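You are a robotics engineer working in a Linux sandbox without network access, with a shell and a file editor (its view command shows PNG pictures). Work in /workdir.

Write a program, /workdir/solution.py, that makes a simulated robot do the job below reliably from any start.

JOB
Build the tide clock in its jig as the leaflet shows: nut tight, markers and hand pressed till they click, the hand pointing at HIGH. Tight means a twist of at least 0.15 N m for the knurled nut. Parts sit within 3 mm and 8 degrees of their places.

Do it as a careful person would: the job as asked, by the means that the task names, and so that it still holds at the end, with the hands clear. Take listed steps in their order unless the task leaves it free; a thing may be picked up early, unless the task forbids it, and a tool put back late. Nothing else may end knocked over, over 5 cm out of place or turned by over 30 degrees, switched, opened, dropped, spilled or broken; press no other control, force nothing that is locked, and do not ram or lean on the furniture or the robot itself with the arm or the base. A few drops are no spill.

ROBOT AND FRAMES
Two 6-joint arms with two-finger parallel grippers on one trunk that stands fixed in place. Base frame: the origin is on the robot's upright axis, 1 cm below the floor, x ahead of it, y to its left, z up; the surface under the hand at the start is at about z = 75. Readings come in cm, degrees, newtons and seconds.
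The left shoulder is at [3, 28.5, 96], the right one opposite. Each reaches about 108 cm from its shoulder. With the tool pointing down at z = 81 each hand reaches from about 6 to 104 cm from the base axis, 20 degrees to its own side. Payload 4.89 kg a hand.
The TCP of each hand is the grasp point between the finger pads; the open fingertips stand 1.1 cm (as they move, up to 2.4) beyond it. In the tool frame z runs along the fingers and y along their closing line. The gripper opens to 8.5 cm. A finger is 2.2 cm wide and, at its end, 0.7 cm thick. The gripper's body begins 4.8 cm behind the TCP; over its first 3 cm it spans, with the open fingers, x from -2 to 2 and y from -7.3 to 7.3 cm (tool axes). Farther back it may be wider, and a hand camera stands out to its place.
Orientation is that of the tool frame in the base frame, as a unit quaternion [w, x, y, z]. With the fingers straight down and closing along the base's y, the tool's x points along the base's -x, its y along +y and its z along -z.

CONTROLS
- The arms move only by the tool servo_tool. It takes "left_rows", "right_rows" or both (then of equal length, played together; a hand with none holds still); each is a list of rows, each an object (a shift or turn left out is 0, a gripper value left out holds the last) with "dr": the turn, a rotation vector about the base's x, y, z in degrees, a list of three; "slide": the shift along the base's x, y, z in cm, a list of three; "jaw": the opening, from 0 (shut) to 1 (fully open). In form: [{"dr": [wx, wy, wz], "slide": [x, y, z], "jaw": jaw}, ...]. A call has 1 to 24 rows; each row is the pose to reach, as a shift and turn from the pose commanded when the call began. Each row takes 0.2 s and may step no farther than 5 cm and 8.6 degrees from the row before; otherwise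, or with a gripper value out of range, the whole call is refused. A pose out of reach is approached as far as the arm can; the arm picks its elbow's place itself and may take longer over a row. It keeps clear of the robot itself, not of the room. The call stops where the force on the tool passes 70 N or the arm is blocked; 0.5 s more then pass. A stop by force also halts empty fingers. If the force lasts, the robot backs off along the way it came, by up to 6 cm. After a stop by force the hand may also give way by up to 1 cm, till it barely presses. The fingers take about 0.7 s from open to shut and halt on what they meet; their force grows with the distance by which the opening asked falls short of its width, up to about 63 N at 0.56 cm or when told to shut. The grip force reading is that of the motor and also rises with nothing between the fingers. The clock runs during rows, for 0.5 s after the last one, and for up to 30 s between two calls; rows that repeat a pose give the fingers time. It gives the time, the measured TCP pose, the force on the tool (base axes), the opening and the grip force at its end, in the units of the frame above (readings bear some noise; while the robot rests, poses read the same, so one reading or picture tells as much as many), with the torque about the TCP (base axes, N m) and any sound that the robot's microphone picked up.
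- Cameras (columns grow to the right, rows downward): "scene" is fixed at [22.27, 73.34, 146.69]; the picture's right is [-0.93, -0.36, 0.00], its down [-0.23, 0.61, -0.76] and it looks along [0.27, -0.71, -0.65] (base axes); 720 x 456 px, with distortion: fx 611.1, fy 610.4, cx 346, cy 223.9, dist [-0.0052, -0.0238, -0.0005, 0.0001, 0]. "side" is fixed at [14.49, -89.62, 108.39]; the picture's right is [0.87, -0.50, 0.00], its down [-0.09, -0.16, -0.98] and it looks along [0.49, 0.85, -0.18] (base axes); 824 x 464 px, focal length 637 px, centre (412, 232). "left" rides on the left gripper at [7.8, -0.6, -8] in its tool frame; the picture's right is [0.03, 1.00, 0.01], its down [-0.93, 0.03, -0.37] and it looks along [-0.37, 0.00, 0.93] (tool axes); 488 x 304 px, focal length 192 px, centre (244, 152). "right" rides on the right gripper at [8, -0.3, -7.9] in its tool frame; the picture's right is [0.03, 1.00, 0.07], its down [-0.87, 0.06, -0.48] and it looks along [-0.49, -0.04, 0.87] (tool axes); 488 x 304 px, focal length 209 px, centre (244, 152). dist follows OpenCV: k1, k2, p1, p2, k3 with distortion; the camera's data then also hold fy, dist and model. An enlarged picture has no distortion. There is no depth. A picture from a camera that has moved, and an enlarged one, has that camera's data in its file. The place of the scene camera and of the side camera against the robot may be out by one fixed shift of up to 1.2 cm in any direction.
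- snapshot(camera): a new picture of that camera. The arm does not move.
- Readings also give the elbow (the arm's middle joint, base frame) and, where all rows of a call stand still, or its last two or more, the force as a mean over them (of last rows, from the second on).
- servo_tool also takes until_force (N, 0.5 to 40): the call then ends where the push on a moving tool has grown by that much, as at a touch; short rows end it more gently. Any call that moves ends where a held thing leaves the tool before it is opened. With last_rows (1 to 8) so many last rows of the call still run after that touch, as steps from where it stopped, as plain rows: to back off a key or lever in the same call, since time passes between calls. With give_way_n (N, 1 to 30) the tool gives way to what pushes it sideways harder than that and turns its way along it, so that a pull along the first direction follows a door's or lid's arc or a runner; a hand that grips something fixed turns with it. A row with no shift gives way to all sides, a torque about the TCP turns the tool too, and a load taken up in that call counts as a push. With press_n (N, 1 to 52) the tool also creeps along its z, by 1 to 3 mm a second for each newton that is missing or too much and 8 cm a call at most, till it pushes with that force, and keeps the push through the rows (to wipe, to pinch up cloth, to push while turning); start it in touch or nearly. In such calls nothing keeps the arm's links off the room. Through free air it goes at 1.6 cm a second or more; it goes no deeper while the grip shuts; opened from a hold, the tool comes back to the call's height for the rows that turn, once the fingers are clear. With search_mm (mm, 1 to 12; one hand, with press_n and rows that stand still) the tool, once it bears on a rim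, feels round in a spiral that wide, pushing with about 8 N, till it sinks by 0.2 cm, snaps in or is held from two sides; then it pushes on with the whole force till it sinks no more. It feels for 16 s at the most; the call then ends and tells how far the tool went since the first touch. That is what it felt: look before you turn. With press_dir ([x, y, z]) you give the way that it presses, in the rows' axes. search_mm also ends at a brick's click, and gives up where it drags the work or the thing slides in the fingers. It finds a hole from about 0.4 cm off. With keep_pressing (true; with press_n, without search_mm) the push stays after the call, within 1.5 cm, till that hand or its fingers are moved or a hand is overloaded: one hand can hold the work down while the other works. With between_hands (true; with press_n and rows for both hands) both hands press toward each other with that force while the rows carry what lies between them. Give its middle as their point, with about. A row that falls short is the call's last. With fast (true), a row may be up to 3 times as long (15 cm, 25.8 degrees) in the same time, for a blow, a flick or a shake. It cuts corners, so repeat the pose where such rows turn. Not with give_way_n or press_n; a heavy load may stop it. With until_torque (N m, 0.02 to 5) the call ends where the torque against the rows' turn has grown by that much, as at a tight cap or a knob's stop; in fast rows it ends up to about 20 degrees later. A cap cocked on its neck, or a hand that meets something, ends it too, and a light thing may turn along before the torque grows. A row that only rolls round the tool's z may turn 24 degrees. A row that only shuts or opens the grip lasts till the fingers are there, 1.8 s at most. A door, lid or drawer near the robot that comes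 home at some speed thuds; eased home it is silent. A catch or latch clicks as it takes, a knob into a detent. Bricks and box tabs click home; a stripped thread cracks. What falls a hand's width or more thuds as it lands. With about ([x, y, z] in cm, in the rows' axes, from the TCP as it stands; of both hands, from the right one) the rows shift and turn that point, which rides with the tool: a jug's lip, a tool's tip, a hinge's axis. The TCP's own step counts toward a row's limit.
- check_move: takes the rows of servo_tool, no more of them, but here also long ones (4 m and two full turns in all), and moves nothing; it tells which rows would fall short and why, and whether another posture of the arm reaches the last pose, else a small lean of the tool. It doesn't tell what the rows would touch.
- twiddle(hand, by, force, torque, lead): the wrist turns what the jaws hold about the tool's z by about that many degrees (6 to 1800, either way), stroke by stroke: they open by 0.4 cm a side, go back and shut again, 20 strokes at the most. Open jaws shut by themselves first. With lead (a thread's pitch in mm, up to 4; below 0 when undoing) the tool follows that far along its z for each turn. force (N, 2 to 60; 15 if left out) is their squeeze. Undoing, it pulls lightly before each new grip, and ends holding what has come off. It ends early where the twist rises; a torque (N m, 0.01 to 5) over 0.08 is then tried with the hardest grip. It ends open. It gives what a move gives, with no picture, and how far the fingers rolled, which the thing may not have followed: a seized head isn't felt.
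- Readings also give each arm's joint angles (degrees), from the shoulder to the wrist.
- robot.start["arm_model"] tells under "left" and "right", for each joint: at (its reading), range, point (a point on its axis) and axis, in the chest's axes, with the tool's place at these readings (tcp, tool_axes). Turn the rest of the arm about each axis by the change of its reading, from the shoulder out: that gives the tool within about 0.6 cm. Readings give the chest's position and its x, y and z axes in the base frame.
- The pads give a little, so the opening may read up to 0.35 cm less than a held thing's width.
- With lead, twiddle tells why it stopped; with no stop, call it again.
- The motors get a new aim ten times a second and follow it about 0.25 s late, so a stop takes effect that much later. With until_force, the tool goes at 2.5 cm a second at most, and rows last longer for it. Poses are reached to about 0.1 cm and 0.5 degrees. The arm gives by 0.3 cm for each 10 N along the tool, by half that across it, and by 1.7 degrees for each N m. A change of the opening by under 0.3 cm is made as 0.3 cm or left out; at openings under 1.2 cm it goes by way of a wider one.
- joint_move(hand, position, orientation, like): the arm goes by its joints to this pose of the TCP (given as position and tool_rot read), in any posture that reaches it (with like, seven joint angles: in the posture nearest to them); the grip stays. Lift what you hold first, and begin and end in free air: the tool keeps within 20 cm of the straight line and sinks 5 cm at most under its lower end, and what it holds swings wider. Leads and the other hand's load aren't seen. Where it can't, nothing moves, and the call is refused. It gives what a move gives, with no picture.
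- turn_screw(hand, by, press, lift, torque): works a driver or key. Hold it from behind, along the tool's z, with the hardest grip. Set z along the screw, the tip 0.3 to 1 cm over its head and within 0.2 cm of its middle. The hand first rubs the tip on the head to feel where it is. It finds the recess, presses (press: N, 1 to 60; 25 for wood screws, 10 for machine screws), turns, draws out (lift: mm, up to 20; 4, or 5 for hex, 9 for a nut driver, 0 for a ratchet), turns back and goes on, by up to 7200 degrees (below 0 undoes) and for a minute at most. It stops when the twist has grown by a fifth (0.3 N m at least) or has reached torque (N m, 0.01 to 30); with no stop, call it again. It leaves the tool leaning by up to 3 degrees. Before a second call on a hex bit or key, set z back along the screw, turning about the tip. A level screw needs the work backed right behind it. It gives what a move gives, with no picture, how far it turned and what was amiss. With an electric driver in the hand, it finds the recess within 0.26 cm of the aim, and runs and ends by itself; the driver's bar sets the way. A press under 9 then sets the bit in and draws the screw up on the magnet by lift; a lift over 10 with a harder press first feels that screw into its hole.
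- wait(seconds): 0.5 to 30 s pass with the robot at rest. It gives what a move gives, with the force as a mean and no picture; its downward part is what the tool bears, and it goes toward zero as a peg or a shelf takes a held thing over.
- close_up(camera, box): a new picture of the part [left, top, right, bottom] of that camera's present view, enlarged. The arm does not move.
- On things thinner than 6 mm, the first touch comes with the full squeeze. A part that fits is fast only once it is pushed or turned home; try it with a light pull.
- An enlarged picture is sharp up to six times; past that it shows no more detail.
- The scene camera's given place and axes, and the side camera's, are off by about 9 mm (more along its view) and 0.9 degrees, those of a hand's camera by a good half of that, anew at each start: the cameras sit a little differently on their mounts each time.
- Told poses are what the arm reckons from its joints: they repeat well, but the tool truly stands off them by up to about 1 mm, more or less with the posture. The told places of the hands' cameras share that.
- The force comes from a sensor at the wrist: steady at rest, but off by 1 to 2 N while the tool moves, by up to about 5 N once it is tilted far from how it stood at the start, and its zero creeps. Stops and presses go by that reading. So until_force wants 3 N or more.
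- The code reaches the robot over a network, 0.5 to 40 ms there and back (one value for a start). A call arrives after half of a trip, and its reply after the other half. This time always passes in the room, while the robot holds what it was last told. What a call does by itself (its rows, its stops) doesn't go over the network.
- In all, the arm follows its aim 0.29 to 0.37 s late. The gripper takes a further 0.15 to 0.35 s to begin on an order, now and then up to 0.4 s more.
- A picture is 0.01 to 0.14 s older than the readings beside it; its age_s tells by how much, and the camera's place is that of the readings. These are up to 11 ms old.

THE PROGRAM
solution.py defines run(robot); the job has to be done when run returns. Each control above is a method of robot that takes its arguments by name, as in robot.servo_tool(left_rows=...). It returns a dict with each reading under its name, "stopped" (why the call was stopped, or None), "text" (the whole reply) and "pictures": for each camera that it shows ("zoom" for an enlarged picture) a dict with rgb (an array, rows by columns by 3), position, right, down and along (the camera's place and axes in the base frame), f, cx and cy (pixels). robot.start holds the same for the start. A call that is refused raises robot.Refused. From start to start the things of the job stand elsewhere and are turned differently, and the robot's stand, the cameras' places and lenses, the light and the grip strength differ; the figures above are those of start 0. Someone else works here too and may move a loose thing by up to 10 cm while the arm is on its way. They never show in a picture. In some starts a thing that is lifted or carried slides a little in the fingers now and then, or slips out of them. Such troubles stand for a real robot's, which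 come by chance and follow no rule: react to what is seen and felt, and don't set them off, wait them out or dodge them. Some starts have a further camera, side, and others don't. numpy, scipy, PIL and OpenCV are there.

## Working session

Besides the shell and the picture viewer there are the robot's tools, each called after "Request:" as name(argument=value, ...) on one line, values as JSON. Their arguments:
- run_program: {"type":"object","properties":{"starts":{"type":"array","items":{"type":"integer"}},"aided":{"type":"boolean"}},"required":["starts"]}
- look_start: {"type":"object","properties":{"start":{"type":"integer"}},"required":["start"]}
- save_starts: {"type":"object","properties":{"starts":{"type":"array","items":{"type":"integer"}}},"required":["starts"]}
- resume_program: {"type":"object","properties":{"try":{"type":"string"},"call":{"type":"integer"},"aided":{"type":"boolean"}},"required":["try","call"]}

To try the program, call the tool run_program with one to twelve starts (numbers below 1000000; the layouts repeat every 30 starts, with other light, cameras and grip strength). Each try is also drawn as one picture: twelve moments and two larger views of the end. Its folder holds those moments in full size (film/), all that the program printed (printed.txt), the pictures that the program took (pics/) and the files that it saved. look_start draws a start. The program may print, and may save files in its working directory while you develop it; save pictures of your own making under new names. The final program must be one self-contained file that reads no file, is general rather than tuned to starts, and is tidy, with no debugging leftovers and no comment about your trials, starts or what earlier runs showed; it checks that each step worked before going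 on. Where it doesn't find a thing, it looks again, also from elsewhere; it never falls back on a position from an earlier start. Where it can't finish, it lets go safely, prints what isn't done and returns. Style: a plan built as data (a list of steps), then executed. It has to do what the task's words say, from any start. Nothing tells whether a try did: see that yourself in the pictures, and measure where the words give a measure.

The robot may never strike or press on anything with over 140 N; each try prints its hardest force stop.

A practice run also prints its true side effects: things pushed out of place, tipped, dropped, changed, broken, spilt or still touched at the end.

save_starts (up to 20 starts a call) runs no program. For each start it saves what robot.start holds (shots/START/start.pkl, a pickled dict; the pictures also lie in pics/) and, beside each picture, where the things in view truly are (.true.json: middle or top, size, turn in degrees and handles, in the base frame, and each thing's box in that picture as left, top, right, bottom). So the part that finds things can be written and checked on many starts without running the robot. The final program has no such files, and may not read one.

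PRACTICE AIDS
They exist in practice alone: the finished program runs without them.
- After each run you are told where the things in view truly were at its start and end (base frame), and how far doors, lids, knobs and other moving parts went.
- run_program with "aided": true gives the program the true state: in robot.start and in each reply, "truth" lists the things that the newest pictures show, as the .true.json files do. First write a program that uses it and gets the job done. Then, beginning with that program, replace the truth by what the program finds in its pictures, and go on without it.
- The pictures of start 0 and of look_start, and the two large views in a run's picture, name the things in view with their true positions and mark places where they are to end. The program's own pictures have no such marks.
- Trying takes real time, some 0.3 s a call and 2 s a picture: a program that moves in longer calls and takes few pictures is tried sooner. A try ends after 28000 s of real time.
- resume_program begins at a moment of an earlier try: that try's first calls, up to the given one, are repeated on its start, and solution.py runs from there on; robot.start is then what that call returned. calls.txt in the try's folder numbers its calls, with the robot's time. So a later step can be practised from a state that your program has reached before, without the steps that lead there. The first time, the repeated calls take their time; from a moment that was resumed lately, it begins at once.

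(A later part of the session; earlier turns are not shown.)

Request:
run_program(starts=[43,44,51,52,53,54,55,56,57,58,59])

```text
start 43: the program ran to its end; ended at 1140 s after 697 calls; force stops 0; side effects: none; picture: runs/025_start43/film.png
truly, at the start (base frame, cm): clock movement middle [31.7, -4.4, 76.3], turned -84.0 degrees; tide dial middle [36.1, 32.7, 78.9], turned -74.0 degrees; dial washer middle [42.1, -10.2, 75.4], turned -165.0 degrees; sea glass marker middle [55.5, -19.8, 75.6], turned -178.0 degrees; sea glass marker middle [44.2, -5.9, 74.7], turned 100.0 degrees; sea glass marker middle [55.0, -24.1, 75.6], turned -65.0 degrees; sea glass marker middle [56.6, -33.4, 74.7], turned -8.0 degrees; sea glass marker middle [51.0, -19.3, 75.6], turned -39.0 degrees; sea glass marker middle [66.2, -11.5, 74.7], turned -83.0 degrees; sea glass marker middle [47.0, -14.6, 75.6], turned -12.0 degrees; sea glass marker middle [51.5, -15.0, 75.6], turned -4.0 degrees; sea glass marker middle [51.9, -10.8, 75.6], turned 19.0 degrees; sea glass marker middle [63.4, -17.2, 74.7], turned -145.0 degrees; sea glass marker middle [46.5, -18.8, 75.6], turned -62.0 degrees; sea glass marker middle [53.2, -29.2, 74.7], turned 77.0 degrees; knurled nut middle [34.6, -13.0, 74.4], turned 104.0 degrees
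truly, at the end (base frame, cm): clock movement middle [49.0, 8.3, 77.5], turned -85.0 degrees; tide dial middle [47.8, 8.2, 77.2], turned -85.0 degrees; dial washer middle [47.8, 8.2, 77.9], turned -147.0 degrees; sea glass marker middle [54.5, 8.7, 78.0], turned -173.0 degrees; sea glass marker middle [42.2, 4.3, 78.0], turned 95.0 degrees; sea glass marker middle [51.6, 2.6, 78.0], turned 29.0 degrees; sea glass marker middle [47.3, 14.9, 78.0], turned 50.0 degrees; sea glass marker middle [53.9, 5.3, 78.0], turned -64.0 degrees; sea glass marker middle [44.9, 2.1, 78.0], turned 125.0 degrees; sea glass marker middle [41.1, 7.6, 78.0], turned -7.0 degrees; sea glass marker middle [44.0, 13.7, 78.0], turned 90.0 degrees; sea glass marker middle [50.7, 14.2, 78.0], turned 65.0 degrees; sea glass marker middle [48.3, 1.4, 78.0], turned 11.0 degrees; sea glass marker middle [41.7, 11.1, 78.0], turned -86.0 degrees; sea glass marker middle [53.3, 12.0, 78.0], turned 171.0 degrees; knurled nut middle [47.8, 8.2, 78.5], turned -10.0 degrees
DONE

start 44: the program ran to its end; ended at 1081 s after 683 calls; force stops 0; side effects: none; picture: runs/025_start44/film.png
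truly, at the start (base frame, cm): clock movement middle [41.5, 14.8, 76.3], turned 163.0 degrees; tide dial middle [55.8, 28.3, 78.8], turned 68.0 degrees; dial washer middle [45.5, -9.0, 75.3], turned 8.0 degrees; sea glass marker middle [56.5, -15.6, 75.6], turned -171.0 degrees; sea glass marker middle [60.3, -10.7, 75.6], turned -2.0 degrees; sea glass marker middle [71.3, -15.0, 74.7], turned -8.0 degrees; sea glass marker middle [38.8, -12.4, 74.7], turned 96.0 degrees; sea glass marker middle [75.8, -20.7, 74.7], turned -11.0 degrees; sea glass marker middle [55.2, -7.1, 75.6], turned 175.0 degrees; sea glass marker middle [55.8, -11.4, 75.6], turned -171.0 degrees; sea glass marker middle [51.3, -12.0, 75.6], turned -130.0 degrees; sea glass marker middle [69.5, -6.6, 74.7], turned -121.0 degrees; sea glass marker middle [52.0, -16.3, 75.6], turned 45.0 degrees; sea glass marker middle [55.7, -2.2, 74.7], turned 61.0 degrees; sea glass marker middle [63.6, -26.9, 74.7], turned -130.0 degrees; knurled nut middle [46.8, -10.7, 74.7], turned 26.0 degrees
truly, at the end (base frame, cm): clock movement middle [57.6, 9.6, 77.5], turned -94.0 degrees; tide dial middle [56.4, 9.7, 77.2], turned -94.0 degrees; dial washer middle [56.4, 9.7, 77.9], turned 76.0 degrees; sea glass marker middle [63.1, 9.2, 78.0], turned 169.0 degrees; sea glass marker middle [59.4, 3.6, 78.0], turned 54.0 degrees; sea glass marker middle [50.3, 6.7, 78.0], turned -50.0 degrees; sea glass marker middle [56.8, 16.5, 78.0], turned 54.0 degrees; sea glass marker middle [52.6, 4.1, 78.0], turned 146.0 degrees; sea glass marker middle [62.0, 5.9, 78.0], turned 110.0 degrees; sea glass marker middle [49.6, 10.2, 78.0], turned -175.0 degrees; sea glass marker middle [50.7, 13.5, 78.0], turned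 -43.0 degrees; sea glass marker middle [53.4, 15.8, 78.0], turned 38.0 degrees; sea glass marker middle [55.9, 2.9, 78.0], turned 12.0 degrees; sea glass marker middle [60.2, 15.3, 78.0], turned 94.0 degrees; sea glass marker middle [62.5, 12.7, 78.0], turned -78.0 degrees; knurled nut middle [56.4, 9.6, 78.4], turned 71.0 degrees
DONE

start 51: the program ran to its end; ended at 1050 s after 681 calls; force stops 0; side effects: none; picture: runs/025_start51/film.png
truly, at the start (base frame, cm): clock movement middle [37.1, -6.9, 76.1], turned 25.0 degrees; tide dial middle [47.4, 26.5, 78.8], turned 52.0 degrees; dial washer middle [45.4, -18.1, 75.2], turned 25.0 degrees; sea glass marker middle [59.9, -19.5, 75.4], turned -176.0 degrees; sea glass marker middle [51.2, -21.0, 75.4], turned -112.0 degrees; sea glass marker middle [63.8, -34.3, 74.5], turned 22.0 degrees; sea glass marker middle [50.9, -34.6, 74.5], turned 131.0 degrees; sea glass marker middle [54.8, -16.0, 75.4], turned -80.0 degrees; sea glass marker middle [62.3, -10.1, 74.5], turned -92.0 degrees; sea glass marker middle [55.6, -20.2, 75.4], turned 38.0 degrees; sea glass marker middle [50.5, -16.8, 75.4], turned -143.0 degrees; sea glass marker middle [56.3, -24.4, 75.4], turned -116.0 degrees; sea glass marker middle [60.7, -23.6, 75.4], turned 124.0 degrees; sea glass marker middle [46.1, -26.5, 74.9], turned 68.0 degrees; sea glass marker middle [55.8, -35.0, 74.5], turned 125.0 degrees; knurled nut middle [37.2, -21.5, 74.2], turned -137.0 degrees
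truly, at the end (base frame, cm): clock movement middle [53.4, 1.5, 77.2], turned -89.0 degrees; tide dial middle [52.3, 1.4, 77.0], turned -88.0 degrees; dial washer middle [52.2, 1.5, 77.7], turned 49.0 degrees; sea glass marker middle [59.0, 1.6, 77.8], turned -114.0 degrees; sea glass marker middle [58.2, -1.7, 77.8], turned -20.0 degrees; sea glass marker middle [46.6, -2.1, 77.8], turned 3.0 degrees; sea glass marker middle [52.1, 8.1, 77.8], turned 92.0 degrees; sea glass marker middle [55.8, -4.2, 77.8], turned -62.0 degrees; sea glass marker middle [49.1, -4.4, 77.8], turned -132.0 degrees; sea glass marker middle [45.7, 1.2, 77.8], turned 11.0 degrees; sea glass marker middle [46.4, 4.6, 77.8], turned -97.0 degrees; sea glass marker middle [48.8, 7.1, 77.8], turned -84.0 degrees; sea glass marker middle [52.5, -5.2, 77.8], turned 141.0 degrees; sea glass marker middle [58.0, 4.9, 77.8], turned -13.0 degrees; sea glass marker middle [55.5, 7.3, 77.8], turned -106.0 degrees; knurled nut middle [52.3, 1.5, 78.2], turned -152.0 degrees
DONE

start 52: the program ran to its end; ended at 1018 s after 636 calls; force stops 0; side effects: none; picture: runs/025_start52/film.png
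truly, at the start (base frame, cm): clock movement middle [40.7, 14.0, 77.3], turned 151.0 degrees; tide dial middle [57.8, 19.1, 79.7], turned -9.0 degrees; dial washer middle [41.4, -29.3, 76.3], turned -20.0 degrees; sea glass marker middle [47.0, -28.0, 76.6], turned 140.0 degrees; sea glass marker middle [48.4, -37.4, 76.6], turned -152.0 degrees; sea glass marker middle [65.2, -47.9, 75.6], turned -34.0 degrees; sea glass marker middle [35.6, -47.3, 75.6], turned -80.0 degrees; sea glass marker middle [64.7, -34.9, 75.6], turned -42.0 degrees; sea glass marker middle [54.9, -22.3, 76.0], turned -112.0 degrees; sea glass marker middle [43.5, -34.3, 76.0], turned -64.0 degrees; sea glass marker middle [57.5, -31.2, 76.6], turned 151.0 degrees; sea glass marker middle [61.6, -23.3, 75.6], turned -65.0 degrees; sea glass marker middle [52.6, -31.9, 76.6], turned -97.0 degrees; sea glass marker middle [53.3, -36.6, 76.6], turned -157.0 degrees; sea glass marker middle [47.0, -51.7, 75.6], turned 156.0 degrees; knurled nut middle [42.0, -38.9, 75.6], turned -45.0 degrees
truly, at the end (base frame, cm): clock movement middle [53.4, -8.9, 78.6], turned -95.0 degrees; tide dial middle [52.2, -8.8, 78.4], turned -94.0 degrees; dial washer middle [52.1, -8.8, 79.1], turned 3.0 degrees; sea glass marker middle [59.6, -9.3, 79.2], turned 166.0 degrees; sea glass marker middle [58.3, -13.0, 79.2], turned 173.0 degrees; sea glass marker middle [45.4, -12.0, 79.2], turned 100.0 degrees; sea glass marker middle [52.7, -1.3, 79.2], turned 40.0 degrees; sea glass marker middle [55.4, -15.5, 79.2], turned -169.0 degrees; sea glass marker middle [47.9, -14.9, 79.2], turned -55.0 degrees; sea glass marker middle [44.7, -8.2, 79.2], turned 70.0 degrees; sea glass marker middle [48.9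, -2.1, 79.2], turned 177.0 degrees; sea glass marker middle [56.4, -2.6, 79.2], turned -49.0 degrees; sea glass marker middle [51.6, -16.2, 79.2], turned -55.0 degrees; sea glass marker middle [46.0, -4.6, 79.2], turned -85.0 degrees; sea glass marker middle [58.9, -5.6, 79.2], turned 115.0 degrees; knurled nut middle [52.1, -8.8, 79.7], turned -113.0 degrees
DONE

start 53: the program ran to its end; ended at 1041 s after 661 calls; force stops 0; side effects: none; picture: runs/025_start53/film.png
truly, at the start (base frame, cm): clock movement middle [36.4, 11.2, 77.3], turned -82.0 degrees; tide dial middle [41.2, 45.3, 80.0], turned -60.0 degrees; dial washer middle [46.7, -0.7, 76.4], turned 24.0 degrees; sea glass marker middle [57.2, -7.3, 76.6], turned -172.0 degrees; sea glass marker middle [56.7, -3.2, 76.6], turned -13.0 degrees; sea glass marker middle [51.8, -20.7, 75.7], turned -99.0 degrees; sea glass marker middle [52.1, -16.2, 75.7], turned 9.0 degrees; sea glass marker middle [68.3, -9.0, 75.7], turned 11.0 degrees; sea glass marker middle [57.4, 6.5, 75.7], turned -114.0 degrees; sea glass marker middle [62.1, -10.9, 76.6], turned 22.0 degrees; sea glass marker middle [52.3, -3.8, 76.6], turned -107.0 degrees; sea glass marker middle [63.7, 10.2, 75.7], turned 124.0 degrees; sea glass marker middle [61.0, -2.6, 76.6], turned -111.0 degrees; sea glass marker middle [49.9, 5.8, 75.7], turned 140.0 degrees; sea glass marker middle [52.9, -7.9, 76.6], turned 20.0 degrees; knurled nut middle [33.7, -5.0, 75.4], turned -1.0 degrees
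truly, at the end (base frame, cm): clock movement middle [51.2, 17.7, 78.4], turned -85.0 degrees; tide dial middle [50.1, 17.6, 78.2], turned -84.0 degrees; dial washer middle [50.0, 17.6, 78.8], turned 44.0 degrees; sea glass marker middle [56.6, 18.2, 78.9], turned 169.0 degrees; sea glass marker middle [56.1, 14.9, 78.9], turned 22.0 degrees; sea glass marker middle [44.8, 13.7, 78.9], turned -39.0 degrees; sea glass marker middle [49.5, 24.1, 78.9], turned 142.0 degrees; sea glass marker middle [53.9, 12.2, 78.9], turned -51.0 degrees; sea glass marker middle [47.4, 11.6, 78.9], turned -103.0 degrees; sea glass marker middle [43.6, 16.9, 78.9], turned 59.0 degrees; sea glass marker middle [44.1, 20.3, 78.9], turned -100.0 degrees; sea glass marker middle [52.8, 23.6, 78.9], turned -97.0 degrees; sea glass marker middle [50.8, 11.0, 78.9], turned -100.0 degrees; sea glass marker middle [55.4, 21.4, 78.9], turned 34.0 degrees; sea glass marker middle [46.3, 22.9, 78.9], turned 25.0 degrees; knurled nut middle [50.0, 17.6, 79.4], turned -58.0 degrees
DONE

start 54: the program ran to its end; ended at 1069 s after 660 calls; force stops 0; side effects: none; picture: runs/025_start54/film.png
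truly, at the start (base frame, cm): clock movement middle [33.0, 23.1, 77.0], turned -179.0 degrees; tide dial middle [50.5, 29.1, 79.4], turned -176.0 degrees; dial washer middle [47.5, -7.7, 76.1], turned -163.0 degrees; sea glass marker middle [58.3, -19.2, 76.4], turned 103.0 degrees; sea glass marker middle [50.5, -2.1, 75.5], turned 36.0 degrees; sea glass marker middle [78.1, -16.5, 75.5], turned -10.0 degrees; sea glass marker middle [52.9, -24.1, 75.5], turned -61.0 degrees; sea glass marker middle [53.5, -15.4, 76.4], turned 102.0 degrees; sea glass marker middle [53.1, -11.1, 76.4], turned 40.0 degrees; sea glass marker middle [57.9, -15.0, 76.4], turned 30.0 degrees; sea glass marker middle [67.7, -13.4, 75.5], turned 160.0 degrees; sea glass marker middle [65.7, -0.3, 75.5], turned 69.0 degrees; sea glass marker middle [66.7, -4.2, 75.5], turned 180.0 degrees; sea glass marker middle [61.6, -6.1, 76.4], turned -110.0 degrees; sea glass marker middle [57.5, -10.7, 76.4], turned 147.0 degrees; knurled nut middle [47.4, -10.1, 75.5], turned -168.0 degrees
truly, at the end (base frame, cm): clock movement middle [52.6, 10.2, 78.2], turned -85.0 degrees; tide dial middle [51.4, 10.1, 77.9], turned -85.0 degrees; dial washer middle [51.5, 10.1, 78.6], turned 178.0 degrees; sea glass marker middle [58.1, 10.7, 78.7], turned 94.0 degrees; sea glass marker middle [46.0, 6.3, 78.7], turned -25.0 degrees; sea glass marker middle [48.6, 4.1, 78.7], turned 150.0 degrees; sea glass marker middle [52.0, 3.5, 78.7], turned 170.0 degrees; sea glass marker middle [55.3, 4.7, 78.7], turned 123.0 degrees; sea glass marker middle [57.5, 7.3, 78.7], turned 60.0 degrees; sea glass marker middle [44.8, 9.5, 78.7], turned 20.0 degrees; sea glass marker middle [54.2, 16.2, 78.7],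 turned -75.0 degrees; sea glass marker middle [56.9, 14.0, 78.7], turned -67.0 degrees; sea glass marker middle [50.8, 16.8, 78.7], turned -112.0 degrees; sea glass marker middle [47.6, 15.6, 78.7], turned -90.0 degrees; sea glass marker middle [45.3, 12.9, 78.7], turned -162.0 degrees; knurled nut middle [51.5, 10.1, 79.1], turned 81.0 degrees
DONE

start 55: the program ran to its end; ended at 1075 s after 667 calls; force stops 0; side effects: none; picture: runs/025_start55/film.png
truly, at the start (base frame, cm): clock movement middle [25.5, 16.9, 76.2], turned -16.0 degrees; tide dial middle [45.8, 31.1, 78.6], turned 11.0 degrees; dial washer middle [30.5, -3.7, 75.3], turned -167.0 degrees; sea glass marker middle [35.7, -3.4, 75.5], turned -118.0 degrees; sea glass marker middle [35.5, -7.7, 75.5], turned -177.0 degrees; sea glass marker middle [47.0, -27.2, 74.6], turned 28.0 degrees; sea glass marker middle [35.3, -11.9, 75.5], turned 9.0 degrees; sea glass marker middle [35.2, -16.1, 75.5], turned -95.0 degrees; sea glass marker middle [58.0, 5.9, 74.6], turned 147.0 degrees; sea glass marker middle [39.6, -16.3, 75.5], turned -66.0 degrees; sea glass marker middle [53.5, -10.9, 74.6], turned -112.0 degrees; sea glass marker middle [52.0, -0.7, 74.6], turned 168.0 degrees; sea glass marker middle [56.3, -0.8, 74.6], turned -156.0 degrees; sea glass marker middle [39.9, -7.8, 75.5], turned 139.0 degrees; sea glass marker middle [39.8, -12.1, 75.5], turned 151.0 degrees; knurled nut middle [30.5, -7.3, 74.6], turned 20.0 degrees
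truly, at the end (base frame, cm): clock movement middle [46.0, 13.6, 77.3], turned -90.0 degrees; tide dial middle [44.8, 13.6, 77.1], turned -90.0 degrees; dial washer middle [44.8, 13.6, 77.8], turned -167.0 degrees; sea glass marker middle [51.4, 13.6, 77.8], turned -119.0 degrees; sea glass marker middle [48.1, 7.9, 77.8], turned -177.0 degrees; sea glass marker middle [39.0, 10.3, 77.8], turned -45.0 degrees; sea glass marker middle [44.8, 7.0, 77.8], turned 9.0 degrees; sea glass marker middle [50.5, 10.3, 77.8], turned -51.0 degrees; sea glass marker middle [41.5, 7.9, 77.8], turned 120.0 degrees; sea glass marker middle [38.2, 13.6, 77.8], turned -64.0 degrees; sea glass marker middle [48.1, 19.4, 77.8], turned -60.0 degrees; sea glass marker middle [50.5, 16.9, 77.8], turned -30.0 degrees; sea glass marker middle [44.8, 20.2, 77.8], turned -105.0 degrees; sea glass marker middle [41.5, 19.4, 77.8], turned 153.0 degrees; sea glass marker middle [39.1, 16.9, 77.8], turned 166.0 degrees; knurled nut middle [44.8, 13.6, 78.3], turned -107.0 degrees
DONE

start 56: the program ran to its end; ended at 736 s after 400 calls; force stops 0; side effects: tide marker3 is still touched; picture: runs/025_start56/film.png
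truly, at the start (base frame, cm): clock movement middle [54.2, 31.8, 76.2], turned 36.0 degrees; tide dial middle [70.4, 23.9, 78.6], turned -153.0 degrees; dial washer middle [59.6, -12.8, 75.3], turned 7.0 degrees; sea glass marker middle [64.3, -21.6, 75.6], turned 93.0 degrees; sea glass marker middle [51.7, -3.4, 74.6], turned -43.0 degrees; sea glass marker middle [69.7, -35.0, 74.6], turned -10.0 degrees; sea glass marker middle [66.0, -31.4, 74.6], turned -63.0 degrees; sea glass marker middle [69.3, -17.6, 75.6], turned -84.0 degrees; sea glass marker middle [79.6, -11.3, 74.6], turned 46.0 degrees; sea glass marker middle [68.5, -26.4, 75.6], turned 25.0 degrees; sea glass marker middle [76.5, -24.6, 75.0], turned -90.0 degrees; sea glass marker middle [66.9, -8.4, 74.6], turned 168.0 degrees; sea glass marker middle [82.2, -22.7, 74.6], turned -105.0 degrees; sea glass marker middle [64.7, -17.2, 75.6], turned -114.0 degrees; sea glass marker middle [68.9, -22.0, 75.6], turned 98.0 degrees; knurled nut middle [53.4, -14.4, 74.2], turned 0.0 degrees
truly, at the end (base frame, cm): clock movement middle [68.8, 3.7, 77.4], turned -94.0 degrees; tide dial middle [67.6, 3.9, 77.2], turned -94.0 degrees; dial washer middle [67.7, 3.9, 77.9], turned 16.0 degrees; sea glass marker middle [74.5, 3.4, 78.0], turned 89.0 degrees; sea glass marker middle [51.7, -3.4, 74.6], turned -43.0 degrees; sea glass marker middle [69.7, -35.0, 74.6], turned -10.0 degrees; sea glass marker middle [49.2, -20.8, 77.8], turned -89.0 degrees; sea glass marker middle [69.3, -17.6, 75.6], turned -84.0 degrees; sea glass marker middle [79.6, -11.3, 74.6], turned 46.0 degrees; sea glass marker middle [60.7, 4.4, 78.0], turned 6.0 degrees; sea glass marker middle [76.5, -24.6, 75.0],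 turned -90.0 degrees; sea glass marker middle [66.9, -8.4, 74.6], turned 168.0 degrees; sea glass marker middle [67.1, -3.0, 78.0], turned -169.0 degrees; sea glass marker middle [64.7, -17.2, 75.6], turned -114.0 degrees; sea glass marker middle [68.9, -22.0, 75.6], turned 98.0 degrees; knurled nut middle [67.6, 3.8, 78.4], turned 21.0 degrees
screw the nut tight: a part was lost or stopped while it was carried
press the white marker in at 9 o'clock: no smooth path for the right arm
press the white marker in at 9 o'clock: no smooth path for the right arm
press the white marker in at 9 o'clock: no smooth path for the right arm
Traceback (most recent call last):
  File "solution.py", line 2301, in run
    persist(b,*step)
    ~~~~~~~^^^^^^^^^
  File "solution.py", line 2221, in persist
    raise Setback("could not " + title)
<run_path>.Setback: could not press the white marker in at 9 o'clock

start 57: the program ran to its end; ended at 121 s after 101 calls; force stops 0; side effects: none; picture: runs/025_start57/film.png
truly, at the start (base frame, cm): clock movement middle [69.9, 29.2, 76.2], turned -24.0 degrees; tide dial middle [84.7, 36.0, 78.7], turned -170.0 degrees; dial washer middle [75.9, -13.3, 75.3], turned 160.0 degrees; sea glass marker middle [79.3, -27.1, 75.5], turned 51.0 degrees; sea glass marker middle [66.5, -6.3, 74.6], turned -132.0 degrees; sea glass marker middle [88.6, -28.5, 75.5], turned -16.0 degrees; sea glass marker middle [85.3, -18.9, 75.5], turned 132.0 degrees; sea glass marker middle [89.2, -24.1, 75.5], turned -115.0 degrees; sea glass marker middle [88.3, -5.6, 74.6], turned 13.0 degrees; sea glass marker middle [83.9, -27.8, 75.5], turned 101.0 degrees; sea glass marker middle [89.9, -19.6, 75.5], turned 139.0 degrees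; sea glass marker middle [77.9, -5.4, 74.6], turned -155.0 degrees; sea glass marker middle [84.6, -23.4, 75.5], turned 24.0 degrees; sea glass marker middle [74.8, -19.0, 75.0], turned 56.0 degrees; sea glass marker middle [80.6, -18.2, 75.5], turned -141.0 degrees; knurled nut middle [61.4, -2.6, 74.2], turned 129.0 degrees
truly, at the end (base frame, cm): clock movement middle [81.2, 6.8, 77.5], turned -93.0 degrees; tide dial middle [84.8, 36.0, 78.7], turned -170.0 degrees; dial washer middle [75.9, -13.3, 75.3], turned 160.0 degrees; sea glass marker middle [79.3, -27.1, 75.5], turned 51.0 degrees; sea glass marker middle [66.5, -6.3, 74.6], turned -132.0 degrees; sea glass marker middle [88.6, -28.5, 75.5], turned -16.0 degrees; sea glass marker middle [85.3, -18.9, 75.5], turned 132.0 degrees; sea glass marker middle [89.2, -24.1, 75.5], turned -115.0 degrees; sea glass marker middle [88.3, -5.6, 74.6], turned 13.0 degrees; sea glass marker middle [83.9, -27.8, 75.5], turned 101.0 degrees; sea glass marker middle [89.9, -19.6, 75.5], turned 139.0 degrees; sea glass marker middle [77.9, -5.4, 74.6], turned -155.0 degrees; sea glass marker middle [84.6, -23.4, 75.5], turned 24.0 degrees; sea glass marker middle [74.8, -19.0, 75.0], turned 56.0 degrees; sea glass marker middle [80.6, -18.2, 75.5], turned -141.0 degrees; knurled nut middle [61.4, -2.6, 74.2], turned 129.0 degrees
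lay the dial over the movement: the hands cannot both get at the dial
lay the dial over the movement: the hands cannot both get at the dial
lay the dial over the movement: the hands cannot both get at the dial
Traceback (most recent call last):
  File "solution.py", line 2301, in run
    persist(b,*step)
    ~~~~~~~^^^^^^^^^
  File "solution.py", line 2221, in persist
    raise Setback("could not " + title)
<run_path>.Setback: could not lay the dial over the movement

start 58: the program ran to its end; ended at 1209 s after 840 calls; force stops 0; side effects: none; picture: runs/025_start58/film.png
truly, at the start (base frame, cm): clock movement middle [36.0, 35.9, 75.6], turned -100.0 degrees; tide dial middle [51.2, 28.7, 77.9], turned 90.0 degrees; dial washer middle [38.2, -3.8, 74.6], turned 171.0 degrees; sea glass marker middle [49.0, -11.2, 74.9], turned -163.0 degrees; sea glass marker middle [44.3, -11.6, 74.9], turned 138.0 degrees; sea glass marker middle [58.5, -25.7, 74.0], turned -3.0 degrees; sea glass marker middle [42.3, -27.5, 74.0], turned 49.0 degrees; sea glass marker middle [63.0, -13.1, 74.0], turned -35.0 degrees; sea glass marker middle [48.2, -2.4, 74.9], turned -87.0 degrees; sea glass marker middle [44.0, -7.2, 74.9], turned 21.0 degrees; sea glass marker middle [48.6, -6.8, 74.9], turned 129.0 degrees; sea glass marker middle [58.1, -0.5, 74.0], turned 38.0 degrees; sea glass marker middle [58.3, -9.5, 74.0], turned 68.0 degrees; sea glass marker middle [58.0, 4.6, 74.2], turned -5.0 degrees; sea glass marker middle [70.4, -18.2, 74.0], turned 107.0 degrees; knurled nut middle [32.1, 2.4, 73.6], turned 92.0 degrees
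truly, at the end (base frame, cm): clock movement middle [47.7, 11.5, 76.8], turned -91.0 degrees; tide dial middle [46.5, 11.5, 76.5], turned -91.0 degrees; dial washer middle [46.4, 11.6, 77.2], turned 172.0 degrees; sea glass marker middle [53.4, 11.4, 77.3], turned -164.0 degrees; sea glass marker middle [52.5, 8.0, 77.3], turned 166.0 degrees; sea glass marker middle [49.9, 5.5, 77.3], turned -165.0 degrees; sea glass marker middle [46.6, 18.5, 77.3], turned 150.0 degrees; sea glass marker middle [43.0, 5.5, 77.3], turned -119.0 degrees; sea glass marker middle [40.4, 8.1, 77.3], turned -88.0 degrees; sea glass marker middle [39.6, 11.6, 77.3], turned 20.0 degrees; sea glass marker middle [40.5, 15.1, 77.3], turned 69.0 degrees; sea glass marker middle [52.5, 14.9, 77.3], turned -151.0 degrees; sea glass marker middle [46.4, 4.6, 77.3], turned 152.0 degrees; sea glass marker middle [43.1, 17.6, 77.3], turned -121.0 degrees; sea glass marker middle [50.0, 17.5, 77.3], turned 125.0 degrees; knurled nut middle [46.4, 11.5, 77.8], turned -69.0 degrees
DONE

start 59: the program ran to its end; ended at 1142 s after 722 calls; force stops 0; side effects: none; picture: runs/025_start59/film.png
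truly, at the start (base frame, cm): clock movement middle [47.2, 22.5, 75.7], turned 65.0 degrees; tide dial middle [62.8, 26.1, 78.1], turned -121.0 degrees; dial washer middle [54.5, -12.4, 74.7], turned -161.0 degrees; sea glass marker middle [60.4, -15.2, 75.0], turned -59.0 degrees; sea glass marker middle [59.1, -3.3, 74.1], turned 130.0 degrees; sea glass marker middle [82.6, -21.2, 74.1], turned -179.0 degrees; sea glass marker middle [64.8, -14.4, 75.0], turned -93.0 degrees; sea glass marker middle [62.0, -23.7, 75.0], turned -42.0 degrees; sea glass marker middle [76.8, -7.3, 74.1], turned 131.0 degrees; sea glass marker middle [70.0, -17.8, 75.0], turned -137.0 degrees; sea glass marker middle [65.6, -18.7, 75.0], turned -3.0 degrees; sea glass marker middle [64.7, -4.9, 74.1], turned 5.0 degrees; sea glass marker middle [77.8, -17.0, 74.1], turned 20.0 degrees; sea glass marker middle [61.2, -19.5, 75.0], turned 119.0 degrees; sea glass marker middle [63.7, -31.6, 74.1], turned 73.0 degrees; knurled nut middle [42.1, -6.1, 73.7], turned 26.0 degrees
truly, at the end (base frame, cm): clock movement middle [64.1, 8.8, 76.8], turned -89.0 degrees; tide dial middle [62.9, 8.8, 76.6], turned -88.0 degrees; dial washer middle [63.0, 8.7, 77.3], turned -147.0 degrees; sea glass marker middle [69.7, 9.0, 77.4], turned -88.0 degrees; sea glass marker middle [57.2, 5.2, 77.4], turned -32.0 degrees; sea glass marker middle [59.7, 2.8, 77.4], turned -101.0 degrees; sea glass marker middle [63.1, 2.0, 77.4], turned -121.0 degrees; sea glass marker middle [68.9, 5.6, 77.4], turned 50.0 degrees; sea glass marker middle [66.5, 3.1, 77.4], turned 156.0 degrees; sea glass marker middle [56.1, 8.6, 77.4], turned -120.0 degrees; sea glass marker middle [59.3, 14.5, 77.4], turned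 14.0 degrees; sea glass marker middle [68.6, 12.4, 77.4], turned -72.0 degrees; sea glass marker middle [62.7, 15.6, 77.4], turned 123.0 degrees; sea glass marker middle [56.9, 12.0, 77.4], turned 166.0 degrees; sea glass marker middle [66.1, 14.8, 77.4], turned -68.0 degrees; knurled nut middle [62.9, 8.8, 77.8], turned -65.0 degrees
DONE
```

```bash
cd /workdir && cat src/60_handle.py src/65_dial.py
```

```text
# ---------------------------------------------------------------- taking parts and putting them down

Handling = collections.namedtuple("Handling", [
    "level",    # the height on the part at which it is gripped
    "dip",      # how far the pads reach below that
    "width",
    "entry",    # the height over its seat at which it may first touch
    "enough"])  # and that from which it finds its seat by itself
HANDLING = {"movement": Handling(1.2, 0.42, 2 * CASE_HALF, POCKET_HEIGHT, 0.3),
            "washer": Handling(0.09, 0.3, 2 * WASHER_RADIUS, 2.07, 0.65),
            "nut": Handling(0.42, 0.25, 2 * NUT_RADIUS, 1.17, 0.3),
            "marker": Handling(0.5, 0.3, 2 * HEAD_RADIUS, STEM_LENGTH, 0.68),
            "hand": Handling(0.75, 0.42, 2 * HUB_RADIUS, 0.5, 0.16)}
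SLIGHT_PITCHES, STEEP_PITCHES = (0, -15, 15, -30, 30), (-38, -44, 45, 52, 60)
PROBES = np.vstack([np.zeros(3), ring(0.22, 0, 6), ring(0.45, 0, 10)])

Grasp = collections.namedtuple("Grasp", "cost arm pose opening square onward", defaults=[None])


def square_pinches(part, floor):
    """Tool poses that close squarely across a part's axis, with the width that they meet."""
    level, dip, width = HANDLING[part.kind][:3]
    point, tilt = part.pose.world(Z * level), part.pose.tilt
    dip = min(dip if tilt < 30 else 0.72, point[2] - floor + 0.08)
    if 30 < tilt < 150:
        yaws = heading(part.pose.axis) + np.array([0, 180])
    else:
        yaws = part.pose.yaw + np.arange(0, 360, 90 if part.kind == "movement" else 15)
    for yaw, pitch in itertools.product(yaws, SLIGHT_PITCHES + (STEEP_PITCHES if tilt > 30 else ())):
        pose = pinch(point, tool(yaw, pitch), dip, width)
        if tilt > 30 and pitch:
            # The pads' leading corner will be their lowest once the part is turned: hold it back.
            ahead = unit(pose.axis * [1, 1, 0])
            pose = pose.shifted(ahead * min(0.0, 0.82 - ((pose.world(pad_rim(width)) - point) @ ahead).max()))
        yield pose, width * part.pose.s


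def makeshift_pinches(part, floor):
    """Tool poses that close on a part's body from any side, to get it out of a corner."""
    body = part.pose.world(np.vstack(BODIES[part.kind][:1 + (part.kind == "marker")])) - part.middle
    dip = min(0.38, part.middle[2] - floor + 0.08)
    for yaw, pitch, slide in itertools.product(range(0, 360, 15), SLIGHT_PITCHES + (45,), (0, -0.7, 0.7)):
        R = tool(heading(part.pose.axis) + yaw, pitch)
        span = body @ R[:, 1]
        point = part.middle + R[:, 1] * (span.max() + span.min()) / 2 + slide * np.cross(R[:, 1], Z)
        yield pinch(point, R, dip, np.ptp(span)), np.ptp(span)


def grasps(bench, part, pinches=square_pinches):
    """The ways to take a part, the easiest first."""
    obstacles, litter, found = bench.obstacles(part), bench.litter(), []
    floor = Obstacles(bench.floors()).top(part.middle + 0.3 * Z)
    for (pose, width), arm in itertools.product(pinches(part, floor), bench.rig.arms):
        for play in (1.1, 0.6):
            opening = min(width + play, FULL_OPENING)
            cost = obstacles.crowding(arm, pose, opening)
            if cost < np.inf:
                cost += (25 * max(0.0, 0.3 - litter.room(arm, pose, opening)) - 10 * play + abs(arm.roll(pose)) / 60
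                         + (part.pose.tilt < 30) * angle_between(pose.axis, -Z) + 60 * (arm is not bench.arm)
                         + sum(30 for bad in bench.bad_grasps
                               if norm(bad.p - pose.p) < 1.0 and norm(turn_between(bad.R, pose.R)) < 20))
                found.append(Grasp(cost, arm, pose, opening, pinches is square_pinches))
                break
    return sorted(found, key=lambda grasp: grasp.cost)


def interim_grasps(bench, part):
    """Grasps to lay a part down anew with: square ones that can turn it over, and then those on its ends."""
    yield from sorted(grasps(bench, part),
                      key=lambda way: way.cost + 2 * max(90, angle_between(way.pose.axis, -part.pose.axis)))[:4]
    yield from sorted(grasps(bench, part, makeshift_pinches),
                      key=lambda way: way.cost - 60 * (way.pose.R[:, 1] @ part.pose.axis) ** 2 - way.pose.tilt / 3)[:8]


def pad_clearance(bench, part, pose):
    """How much higher than at its seat a part has to stay for the pads to clear the dial."""
    if part.kind == "movement":
        return -np.inf
    return bench.dial.p[2] + 0.08 - pose.world(pad_rim(HANDLING[part.kind].width))[:, 2].min()


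def spins(bench, arm, part, grip, seat):
    """The costs and turns about its seat's axis with which a part, so gripped, can be set in, the easiest first."""
    handling, obstacles, found = HANDLING[part.kind], bench.obstacles(part), []
    lift = max(0.0, pad_clearance(bench, part, seat.holder(grip)))
    if lift < handling.enough and angle_between(grip.axis, -Z) < (4 if part.kind == "nut" else 64):
        for spin in (0,) if part.kind in ("movement", "hand") else range(0, 360, 15):
            pose = seat.spun(spin).holder(grip).shifted(lift * Z)
            found.append((obstacles.crowding(arm, pose, handling.width + 0.9) + abs(arm.roll(pose)) / 60, spin))
    return sorted(entry for entry in found if entry[0] < np.inf)


def direct_grasps(bench, part, seat):
    """A few grasps with which a part can be set straight into its seat, the easiest first."""
    options = ((grasp, spins(bench, grasp.arm, part, grasp.pose.holding(part.pose), seat))
               for grasp in grasps(bench, part))
    fitting = (grasp._replace(cost=grasp.cost + turns[0][0] + 20 / len(turns),
                              onward=seat.spun(turns[0][1]).holder(grasp.pose.holding(part.pose)))
               for grasp, turns in options if turns)
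    return sorted(itertools.islice(fitting, 6), key=lambda grasp: grasp.cost)


def approach(bench, part, ways):
    """Brings a hand over a part for the first of these grasps that it can get to; returns that grasp, or None."""
    for grasp in ways:
        arm = grasp.arm
        use(bench, arm)
        if grasp.onward and not bench.rig.can_follow({arm: arm.through((grasp.onward.shifted(10 * Z), grasp.onward))}):
            continue
        try:
            bench.hover(arm, [grasp.pose], 5.0 if part.kind == "movement" else 3.0, grasp.opening)
            return grasp
        except NoWay:
            continue
    return None


def take(bench, part, grasp):
    """Grips and lifts the part over which the hand stands."""
    arm, pose = grasp.arm, grasp.pose
    note("take", part.name, part.pose, arm.side, pose, grasp.cost, grasp.opening, grasp.square)
    if angle_between(arm.pose.carrying(arm.camera).p - part.middle, Z) < 45:
        view = arm.picture(part.middle, 4 + 1.6 * HANDLING[part.kind].width)
        if not stands_there(view, part, 0.4):
            raise Setback("the %s is no longer where it was" % part.name)
    bench.bad_grasps.append(pose)
    if not arm.go(pose, stride=0.25, until_force=4):
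        if arm.pose.p[2] > pose.p[2] + 0.3:
            raise Setback("the fingers met something beside the %s" % part.name)
        arm.shift(0.08 * Z)
    width = HANDLING[part.kind].width * bench.scale
    arm.set_jaws(width - 0.5)
    note("gripped", arm.opening, width)
    if not -0.35 < arm.opening - width < (0.2 if grasp.square else FULL_OPENING):
        raise Setback("the %s was not gripped" % part.name)
    grip = arm.pose.holding(part.pose)
    if grasp.square:
        across = max(grip.R.T[:2], key=lambda side: abs(side[1])) if part.kind == "movement" else None
        R = swing(grip.axis, grip.axis * [1, 0, 1]) if across is None else swing(across, across * Y)
        grip = grip.turned_about(MIDDLES[part.kind], R @ grip.R).shifted(-Y * grip.world(MIDDLES[part.kind]))
    arm.held, part.grip = part, grip
    carry(bench.rig, {arm: grip}, arm.aim.carrying(grip).shifted(3.2 * Z), stride=0.5)
    bench.bad_grasps.pop()


def glide(start, goals, stride):
    """Evenly spaced poses from a start through the goals."""
    poses = []
    for a, b in zip((start,) + goals, goals):
        count = int(max(norm(b.p - a.p) / stride, norm(turn_between(a.R, b.R)) / 4)) + 1
        poses += [a.towards(b, (k + 1) / count) for k in range(count)]
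    return poses


def carry(rig, grips, *goals, stride=0.2):
    """Moves a thing that one or two hands hold; returns the force that acts on them together."""
    arm, grip = next(iter(grips.items()))
    poses = glide(arm.aim.carrying(grip), goals, stride) + [goals[-1]]
    if not rig.play({arm: [pose.holder(grip) for pose in poses] for arm, grip in grips.items()}):
        raise Setback("a part was lost or stopped while it was carried")
    return sum(arm.force for arm in grips)


def regauge(bench, arm, seat):
    """Measures in one picture how the part sits between the fingers and where its seat is, which it returns."""
    part = arm.held
    part.pose = arm.pose.carrying(part.grip)
    view = arm.picture(part.middle - Z, {"movement": 13, "hand": 12}.get(part.kind, 8))
    spin = 5 * (part.kind in ("hand", "movement"))
    pose, share = fit_part([view], part.kind, part.pose, (0.2, 0.2, 0.2, 0, 0, spin, 0.2), (8, 4, 2, 2))
    free, share2 = fit_part([view], part.kind, part.pose, (0.2, 0.2, 0.2, 10, 10, 10, 0.2), (12, 8, 4, 2, 2))
    note("regauge", part.name, (pose.p - part.pose.p) @ arm.pose.R, pose.s / part.pose.s, share, (free.p - part.pose.p) @ arm.pose.R, turn_between(part.pose.R, free.R) @ arm.pose.R, share2)
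    if share > 0.5:
        part.grip = arm.pose.holding(Pose(pose.world(MIDDLES[part.kind]) - part.pose.s * pose.R @ MIDDLES[part.kind],
                                          pose.R, part.pose.s))
    for body in BODIES[part.kind]:
        view.hide(pose.world(body))
    if part.kind != "movement":
        dial, share = fit([view], bench.dial, dial_outline, (0.03, 0.03, 0.01, 0, 0, 0, 0), (6, 3, 2), "darkness")
        note("   seat", dial.p - bench.dial.p, share)
        if share > 0.5:
            return seat.shifted(dial.p - bench.dial.p)
    return seat


def feel_in(rig, grips, seat, entry, enough, lowest):
    """Lowers a carried thing onto its seat, giving way sideways and trying round about where it stands on a rim."""
    arm, grip = next(iter(grips.items()))
    for probe in PROBES:
        goal, height, push, stalls = seat.shifted(probe), entry, np.zeros(3), 0
        unloaded = carry(rig, grips, goal.shifted((entry + 0.35) * Z))
        while height > lowest if push[2] < 7 else norm(push[:2]) > 1.5 and stalls < 3:
            if push[2] < 7:
                height = max(lowest, height - 0.35)
            else:
                stalls += 1
            if norm(push[:2]) > 1.5:
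                goal = goal.shifted(np.clip(push * [1, 1, 0] / 50, -0.1, 0.1))
            push = carry(rig, grips, goal.shifted(height * Z)) - unloaded
        left = arm.pose.carrying(grip).p[2] - seat.p[2]
        note("felt", probe, goal.p - seat.p, left, height, push)
        if left < enough:
            return True
        carry(rig, grips, goal.shifted((entry + 0.6) * Z), stride=0.5)
    return False


def let_go(arm):
    part = arm.held
    part.pose = arm.pose.carrying(part.grip)
    arm.go(Pose(np.r_[arm.aim.p[:2], max(arm.aim.p[2], arm.pose.p[2])], arm.aim.R))
    arm.set_jaws(arm.opening + 0.9)
    arm.held = part.grip = None
    arm.shift((5.0 if part.kind == "movement" else 3.2) * Z, stride=0.8)


def free_places(bench, arm):
    """Clear places on the bench, the roomiest and handiest first."""
    places = bench.ground.world(box(range(-18, 14, 2), range(-44, 32, 2), (0,)))
    room = np.min([field.distance(places + Z) for field in (bench.obstacles(TOP), bench.litter())], 0)
    stretch = norm((places - arm.shoulder - [46, -22 * arm.sign, 0])[:, :2], axis=1)
    chosen = []
    for k in np.argsort(0.08 * stretch - np.minimum(room, 7.0)):
        if room[k] > 3.0 and all(norm(places[k] - other) > 7 for other in chosen):
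            chosen.append(places[k])
    return chosen


def resting_poses(bench, arm):
    """Tool poses that lay the held part down at a clear place: a marker on its side, all else upright."""
    part, obstacles = arm.held, bench.obstacles()
    body = np.vstack([part.grip.world(np.vstack(BODIES[part.kind])), pad_rim(arm.opening)])
    tilt = 86.0 if part.kind == "marker" else 0.0
    pitch = min(range(-38, 61, 2), key=lambda pitch: abs(angle_between(tool(0, pitch) @ part.grip.axis, Z) - tilt)
                + abs(pitch) / 5)
    for place in free_places(bench, arm):
        poses = [Pose(np.r_[(place - R @ part.grip.p)[:2], bench.table - (body @ R[2]).min()], R)
                 for R in (tool(yaw, pitch) for yaw in range(0, 360, 30))]
        costs = [obstacles.crowding(arm, pose, arm.opening + 0.9) + abs(arm.roll(pose)) / 60 for pose in poses]
        yield from (poses[k] for k in np.argsort(costs) if costs[k] < np.inf)


def lay_down(bench, arm, seat=None):
    """Puts the held part on the bench, if possible so that it can be taken to the given seat from there."""
    part = arm.held
    poses, scores = list(itertools.islice(resting_poses(bench, arm), 48)), []
    for pose in poses * bool(seat):
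        ways = direct_grasps(bench, Part(part.kind, pose.carrying(part.grip)), seat)
        scores.append((sum(1.0 if way.arm is arm else 0.2 for way in ways), pose))
        if scores[-1][0] >= 3:
            break
    pose = bench.hover(arm, [pose for _, pose in sorted(scores, key=lambda entry: -entry[0])[:3]] + poses, 2.5)
    note("lay down", part.name, pose.carrying(part.grip))
    arm.go(pose.shifted(-0.6 * Z), stride=0.25, until_force=4)
    let_go(arm)
    forget(bench, part)


def forget(bench, part):
    """Keeps of a loose part only about where it should be."""
    bench.parts.remove(part)
    bench.last_seen = part.middle
    if part.name in TINTS:
        level = Obstacles(bench.floors()).top(part.middle + Z) + 0.7
        bench.spots.append(Spot(np.r_[part.middle[:2], level], np.array(TINTS[part.name]), 9.0, part.name))


def fetch(bench, name, place):
    """Takes up a part so that it can go to its place; lays it down anew where that needs another grip."""
    for _ in range(4):
        part = find_movement(bench, bench.arm) if name == "movement" else seek(bench, bench.arm, name)
        direct = approach(bench, part, direct_grasps(bench, part, bench.seat(place)))
        grasp = direct or approach(bench, part, interim_grasps(bench, part))
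        if not grasp:
            raise Setback("there is no room to grip the %s" % name)
        take(bench, part, grasp)
        if direct:
            return part
        lay_down(bench, bench.arm, bench.seat(place))
    raise Setback("no grip was found with which the %s can be fitted" % name)


def bring(bench, name, place):
    """Fetches a part and lowers it onto its seat; it is still held afterwards."""
    part = fetch(bench, name, place)
    arm, handling = bench.arm, HANDLING[part.kind]
    for _ in range(2):
        seat = bench.seat(place)
        poses = [seat.spun(spin).holder(part.grip) for _, spin in spins(bench, arm, part, part.grip, seat)]
        seat = bench.hover(arm, poses, handling.entry + 2.2).carrying(part.grip)
        note("bring", name, seat.holder(part.grip))
        part.seat, part.clicks = seat, bench.rig.clicks
        seat = regauge(bench, arm, seat)
        pose = seat.holder(part.grip)
        arm.go(pose.shifted((handling.entry + 0.9) * Z), stride=0.25)
        arm.aim = arm.aim.towards(arm.pose, 0.6)
        lowest = max(-0.25, pad_clearance(bench, part, pose))
        if feel_in(bench.rig, {arm: part.grip}, seat, handling.entry, handling.enough, lowest):
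            return part
    raise Setback("the %s did not go into its place" % name)


# ---------------------------------------------------------------- carrying the dial between both hands

SPREAD = 7.0                                # the fingers' opening along the dial's edge
SQUEEZE = 11.0                              # newtons
DIAL_ENTRY = SPINDLE_TOP - CASE_HEIGHT
# How far a hand leans outward, and how high over the dial's underside its fingers' corners bear.
STANCES = ((12, -0.25), (4, -0.25), (25, 0.35), (40, 0.4), (55, 0.45), (10, 0.8))


def edge_grip(scale, side, facing, lean, level):
    """The dial's pose in the frame of a hand that bears on one edge, its camera facing in (1) or out (-1)."""
    R = turn(Y * lean) @ tool(90 - 90 * facing)
    corner = R @ [0.75 * facing, 0, fingertip(SPREAD) - 0.35]
    hand = Pose(np.array([scale * DIAL_HALF + 0.35, 0, level - scale * DIAL_THICK]) - corner, R)
    return hand.holding(Pose(np.zeros(3), turn(-Z * side), scale))


def inward(grip):
    """The direction from a hand to the dial's middle, in the tool's frame."""
    return unit(grip.p - grip.axis * (grip.p @ grip.axis))


def apart(grips, gap):
    return {arm: grip.shifted(gap * inward(grip)) for arm, grip in grips.items()}


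def dial_ways(bench, start, goal):
    """The corners of the dial's way over the spindle, turning either way round."""
    top = max(start.p[2] + 2.0, goal.p[2] + 2.0, bench.jig.world(Z * (SPINDLE_TOP + DIAL_THICK))[2] + 1.8)
    angle = wrap(goal.yaw - start.yaw)
    for whole in (angle, angle - 360 * np.sign(angle))[:1 + (abs(angle) > 150)]:
        yield tuple(Pose(np.r_[start.towards(goal, t).p[:2], top], turn(Z * (start.yaw + t * whole)), start.s)
                    for t in (0, 0.5, 1))


def dial_plans(bench, start, goal, limit):
    """Grips for both hands with the way on which they can carry the dial, the surest first.

    The line between the hands turns by no more than `limit` degrees from straight across.
    """
    obstacles, plans = bench.obstacles(DIAL_BODY), []
    for way, side in itertools.product(dial_ways(bench, start, goal), (0, 90, 180, 270)):
        stations, options = [start.shifted(5 * Z)] + glide(start, (start,) + way + (goal,), 4.0), {}
        crossing = max(abs(wrap(station.yaw + side - 90)) for station in stations)
        corners = np.vstack([station.world(DIAL_BODY) for station in glide(way[0], way, 4.0)])
        if crossing > limit or obstacles.distance(corners).min() < 0.5:
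            continue
        for arm in bench.rig.arms:
            options[arm] = []
            for (rank, stance), facing in itertools.product(enumerate(STANCES), (1, -1)):
                grip = edge_grip(start.s, side + 90 - 90 * arm.sign, facing, *stance)
                poses = [station.holder(grip) for station in stations]
                wide = [station.holder(grip.shifted(1.2 * inward(grip))) for station in (start, goal)]
                if (all(map(arm.reaches, poses + wide)) and np.abs(np.diff([arm.roll(p) for p in poses])).max() < 90
                        and all(obstacles.room(arm, pose, SPREAD) > 0.1 for pose in wide + poses)):
                    options[arm].append((rank, grip, poses))
        for left, right in itertools.product(*options.values()):
            plans.append((left[0] + right[0] + (crossing / 60) ** 2, way, left, right))
    for cost, way, left, right in sorted(plans, key=lambda plan: plan[0]):
        if all(bench.rig.can_follow({arm: thinned(arm.path(arm.aim, poses[0]), 6) + thinned(poses[phase::3], 18)
                                     for arm, (_, _, poses) in zip(bench.rig.arms, (left, right))})
               for phase in range(3)):
            note("dial plan", cost, left[0], right[0], left[2][0], right[2][0])
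            yield {bench.left: left[1], bench.right: right[1]}, way


def next_dial_move(bench, seat):
    """Grips, way and goal for the dial: its seat, or first a turn on the spot where the arms would cross too far."""
    dial = bench.dial
    angle = wrap(seat.yaw - dial.yaw)
    for to_seat, on_the_spot in ((110, 55), (140, 100), (180, 180)):
        turns = [(dial.spun(step * np.sign(angle)), on_the_spot) for step in np.arange(abs(angle), 15, -10)]
        for goal, limit in [(seat, to_seat)] + turns:
            for grips, way in dial_plans(bench, dial, goal, limit):
                return grips, way, goal, DIAL_ENTRY if goal is seat else 0.5
    raise Setback("the hands cannot both get at the dial")


def squeezing_force(grips, unloaded):
    return np.mean([(unloaded[arm] - arm.pose.R.T @ arm.force) @ inward(grip) for arm, grip in grips.items()])


def squeeze(rig, grips, dial, unloaded):
    """Moves the hands together or apart till they hold the dial firmly; returns the new grips."""
    for _ in range(12):
        force = squeezing_force(grips, unloaded)
        note("squeeze", force)
        if abs(force - SQUEEZE) < 2.5:
            return grips
        grips = apart(grips, np.clip((force - SQUEEZE) / 35, -0.2, 0.2))
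        rig.play({arm: [dial.holder(grip)] * 2 for arm, grip in grips.items()})
    raise Setback("the dial is not between the hands")


def dial_in_view(arm, expected):
    """The dial's pose as the camera of a hand at its edge sees it."""
    pose, share = fit([arm.picture()], expected, face_outline, (0.3, 0.3, 0.1, 1, 1, 2, 0), (8, 4, 2, 2))
    note("dial in view", pose.p - expected.p, turn_between(expected.R, pose.R), share)
    if share < 0.5:
        raise Setback("the dial is not where it should be")
    return pose


def flank_dial(bench, grips):
    """Lowers the hands on either side of the dial."""
    wide = {arm: bench.dial.holder(grip) for arm, grip in apart(grips, 1.2).items()}
    for arm, pose in wide.items():
        bench.travel(arm, pose.shifted(5 * Z), SPREAD)
    if norm(dial_in_view(bench.left, bench.dial).p - bench.dial.p) > 0.4:
        raise Setback("the dial has been moved")
    if not bench.rig.play({arm: glide(arm.aim, (pose,), 0.4) for arm, pose in wide.items()}, until_force=5):
        raise Setback("the fingers met something beside the dial")


def move_dial(bench, grips, way, goal, entry):
    """Takes the dial between both hands and sets it down at the goal, or else back where it was."""
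    rig, start, passed = bench.rig, bench.dial, []
    flank_dial(bench, grips)
    unloaded = {arm: arm.pose.R.T @ arm.force for arm in grips}
    bench.left.dial = bench.right.dial = None
    try:
        rig.play({arm: glide(arm.aim, (start.holder(grip),), 0.25) for arm, grip in grips.items()})
        grips = squeeze(rig, grips, start, unloaded)
        for corner in way:
            carry(rig, grips, corner, stride=0.8)
            passed.append(corner)
            grips = squeeze(rig, grips, corner, unloaded)
        seen = dial_in_view(bench.left, way[-1])
        grips = {arm: arm.aim.holding(seen) for arm in grips}
        if not feel_in(rig, grips, goal, entry, 0.4, -0.3):
            raise Setback("the dial did not go into its place")
        bench.dial = goal
    except Setback:
        if passed and squeezing_force(grips, unloaded) > SQUEEZE / 3:
            carry(rig, grips, *passed[::-1], stride=0.8)
            feel_in(rig, grips, start, 0.5, np.inf, -0.3)
        raise
    finally:
        aside = {arm: arm.aim.shifted(-1.3 * arm.aim.R @ inward(grip)) for arm, grip in grips.items()}
        rig.play({arm: glide(arm.aim, (pose, pose.shifted(6 * Z)), 0.5) for arm, pose in aside.items()})
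```

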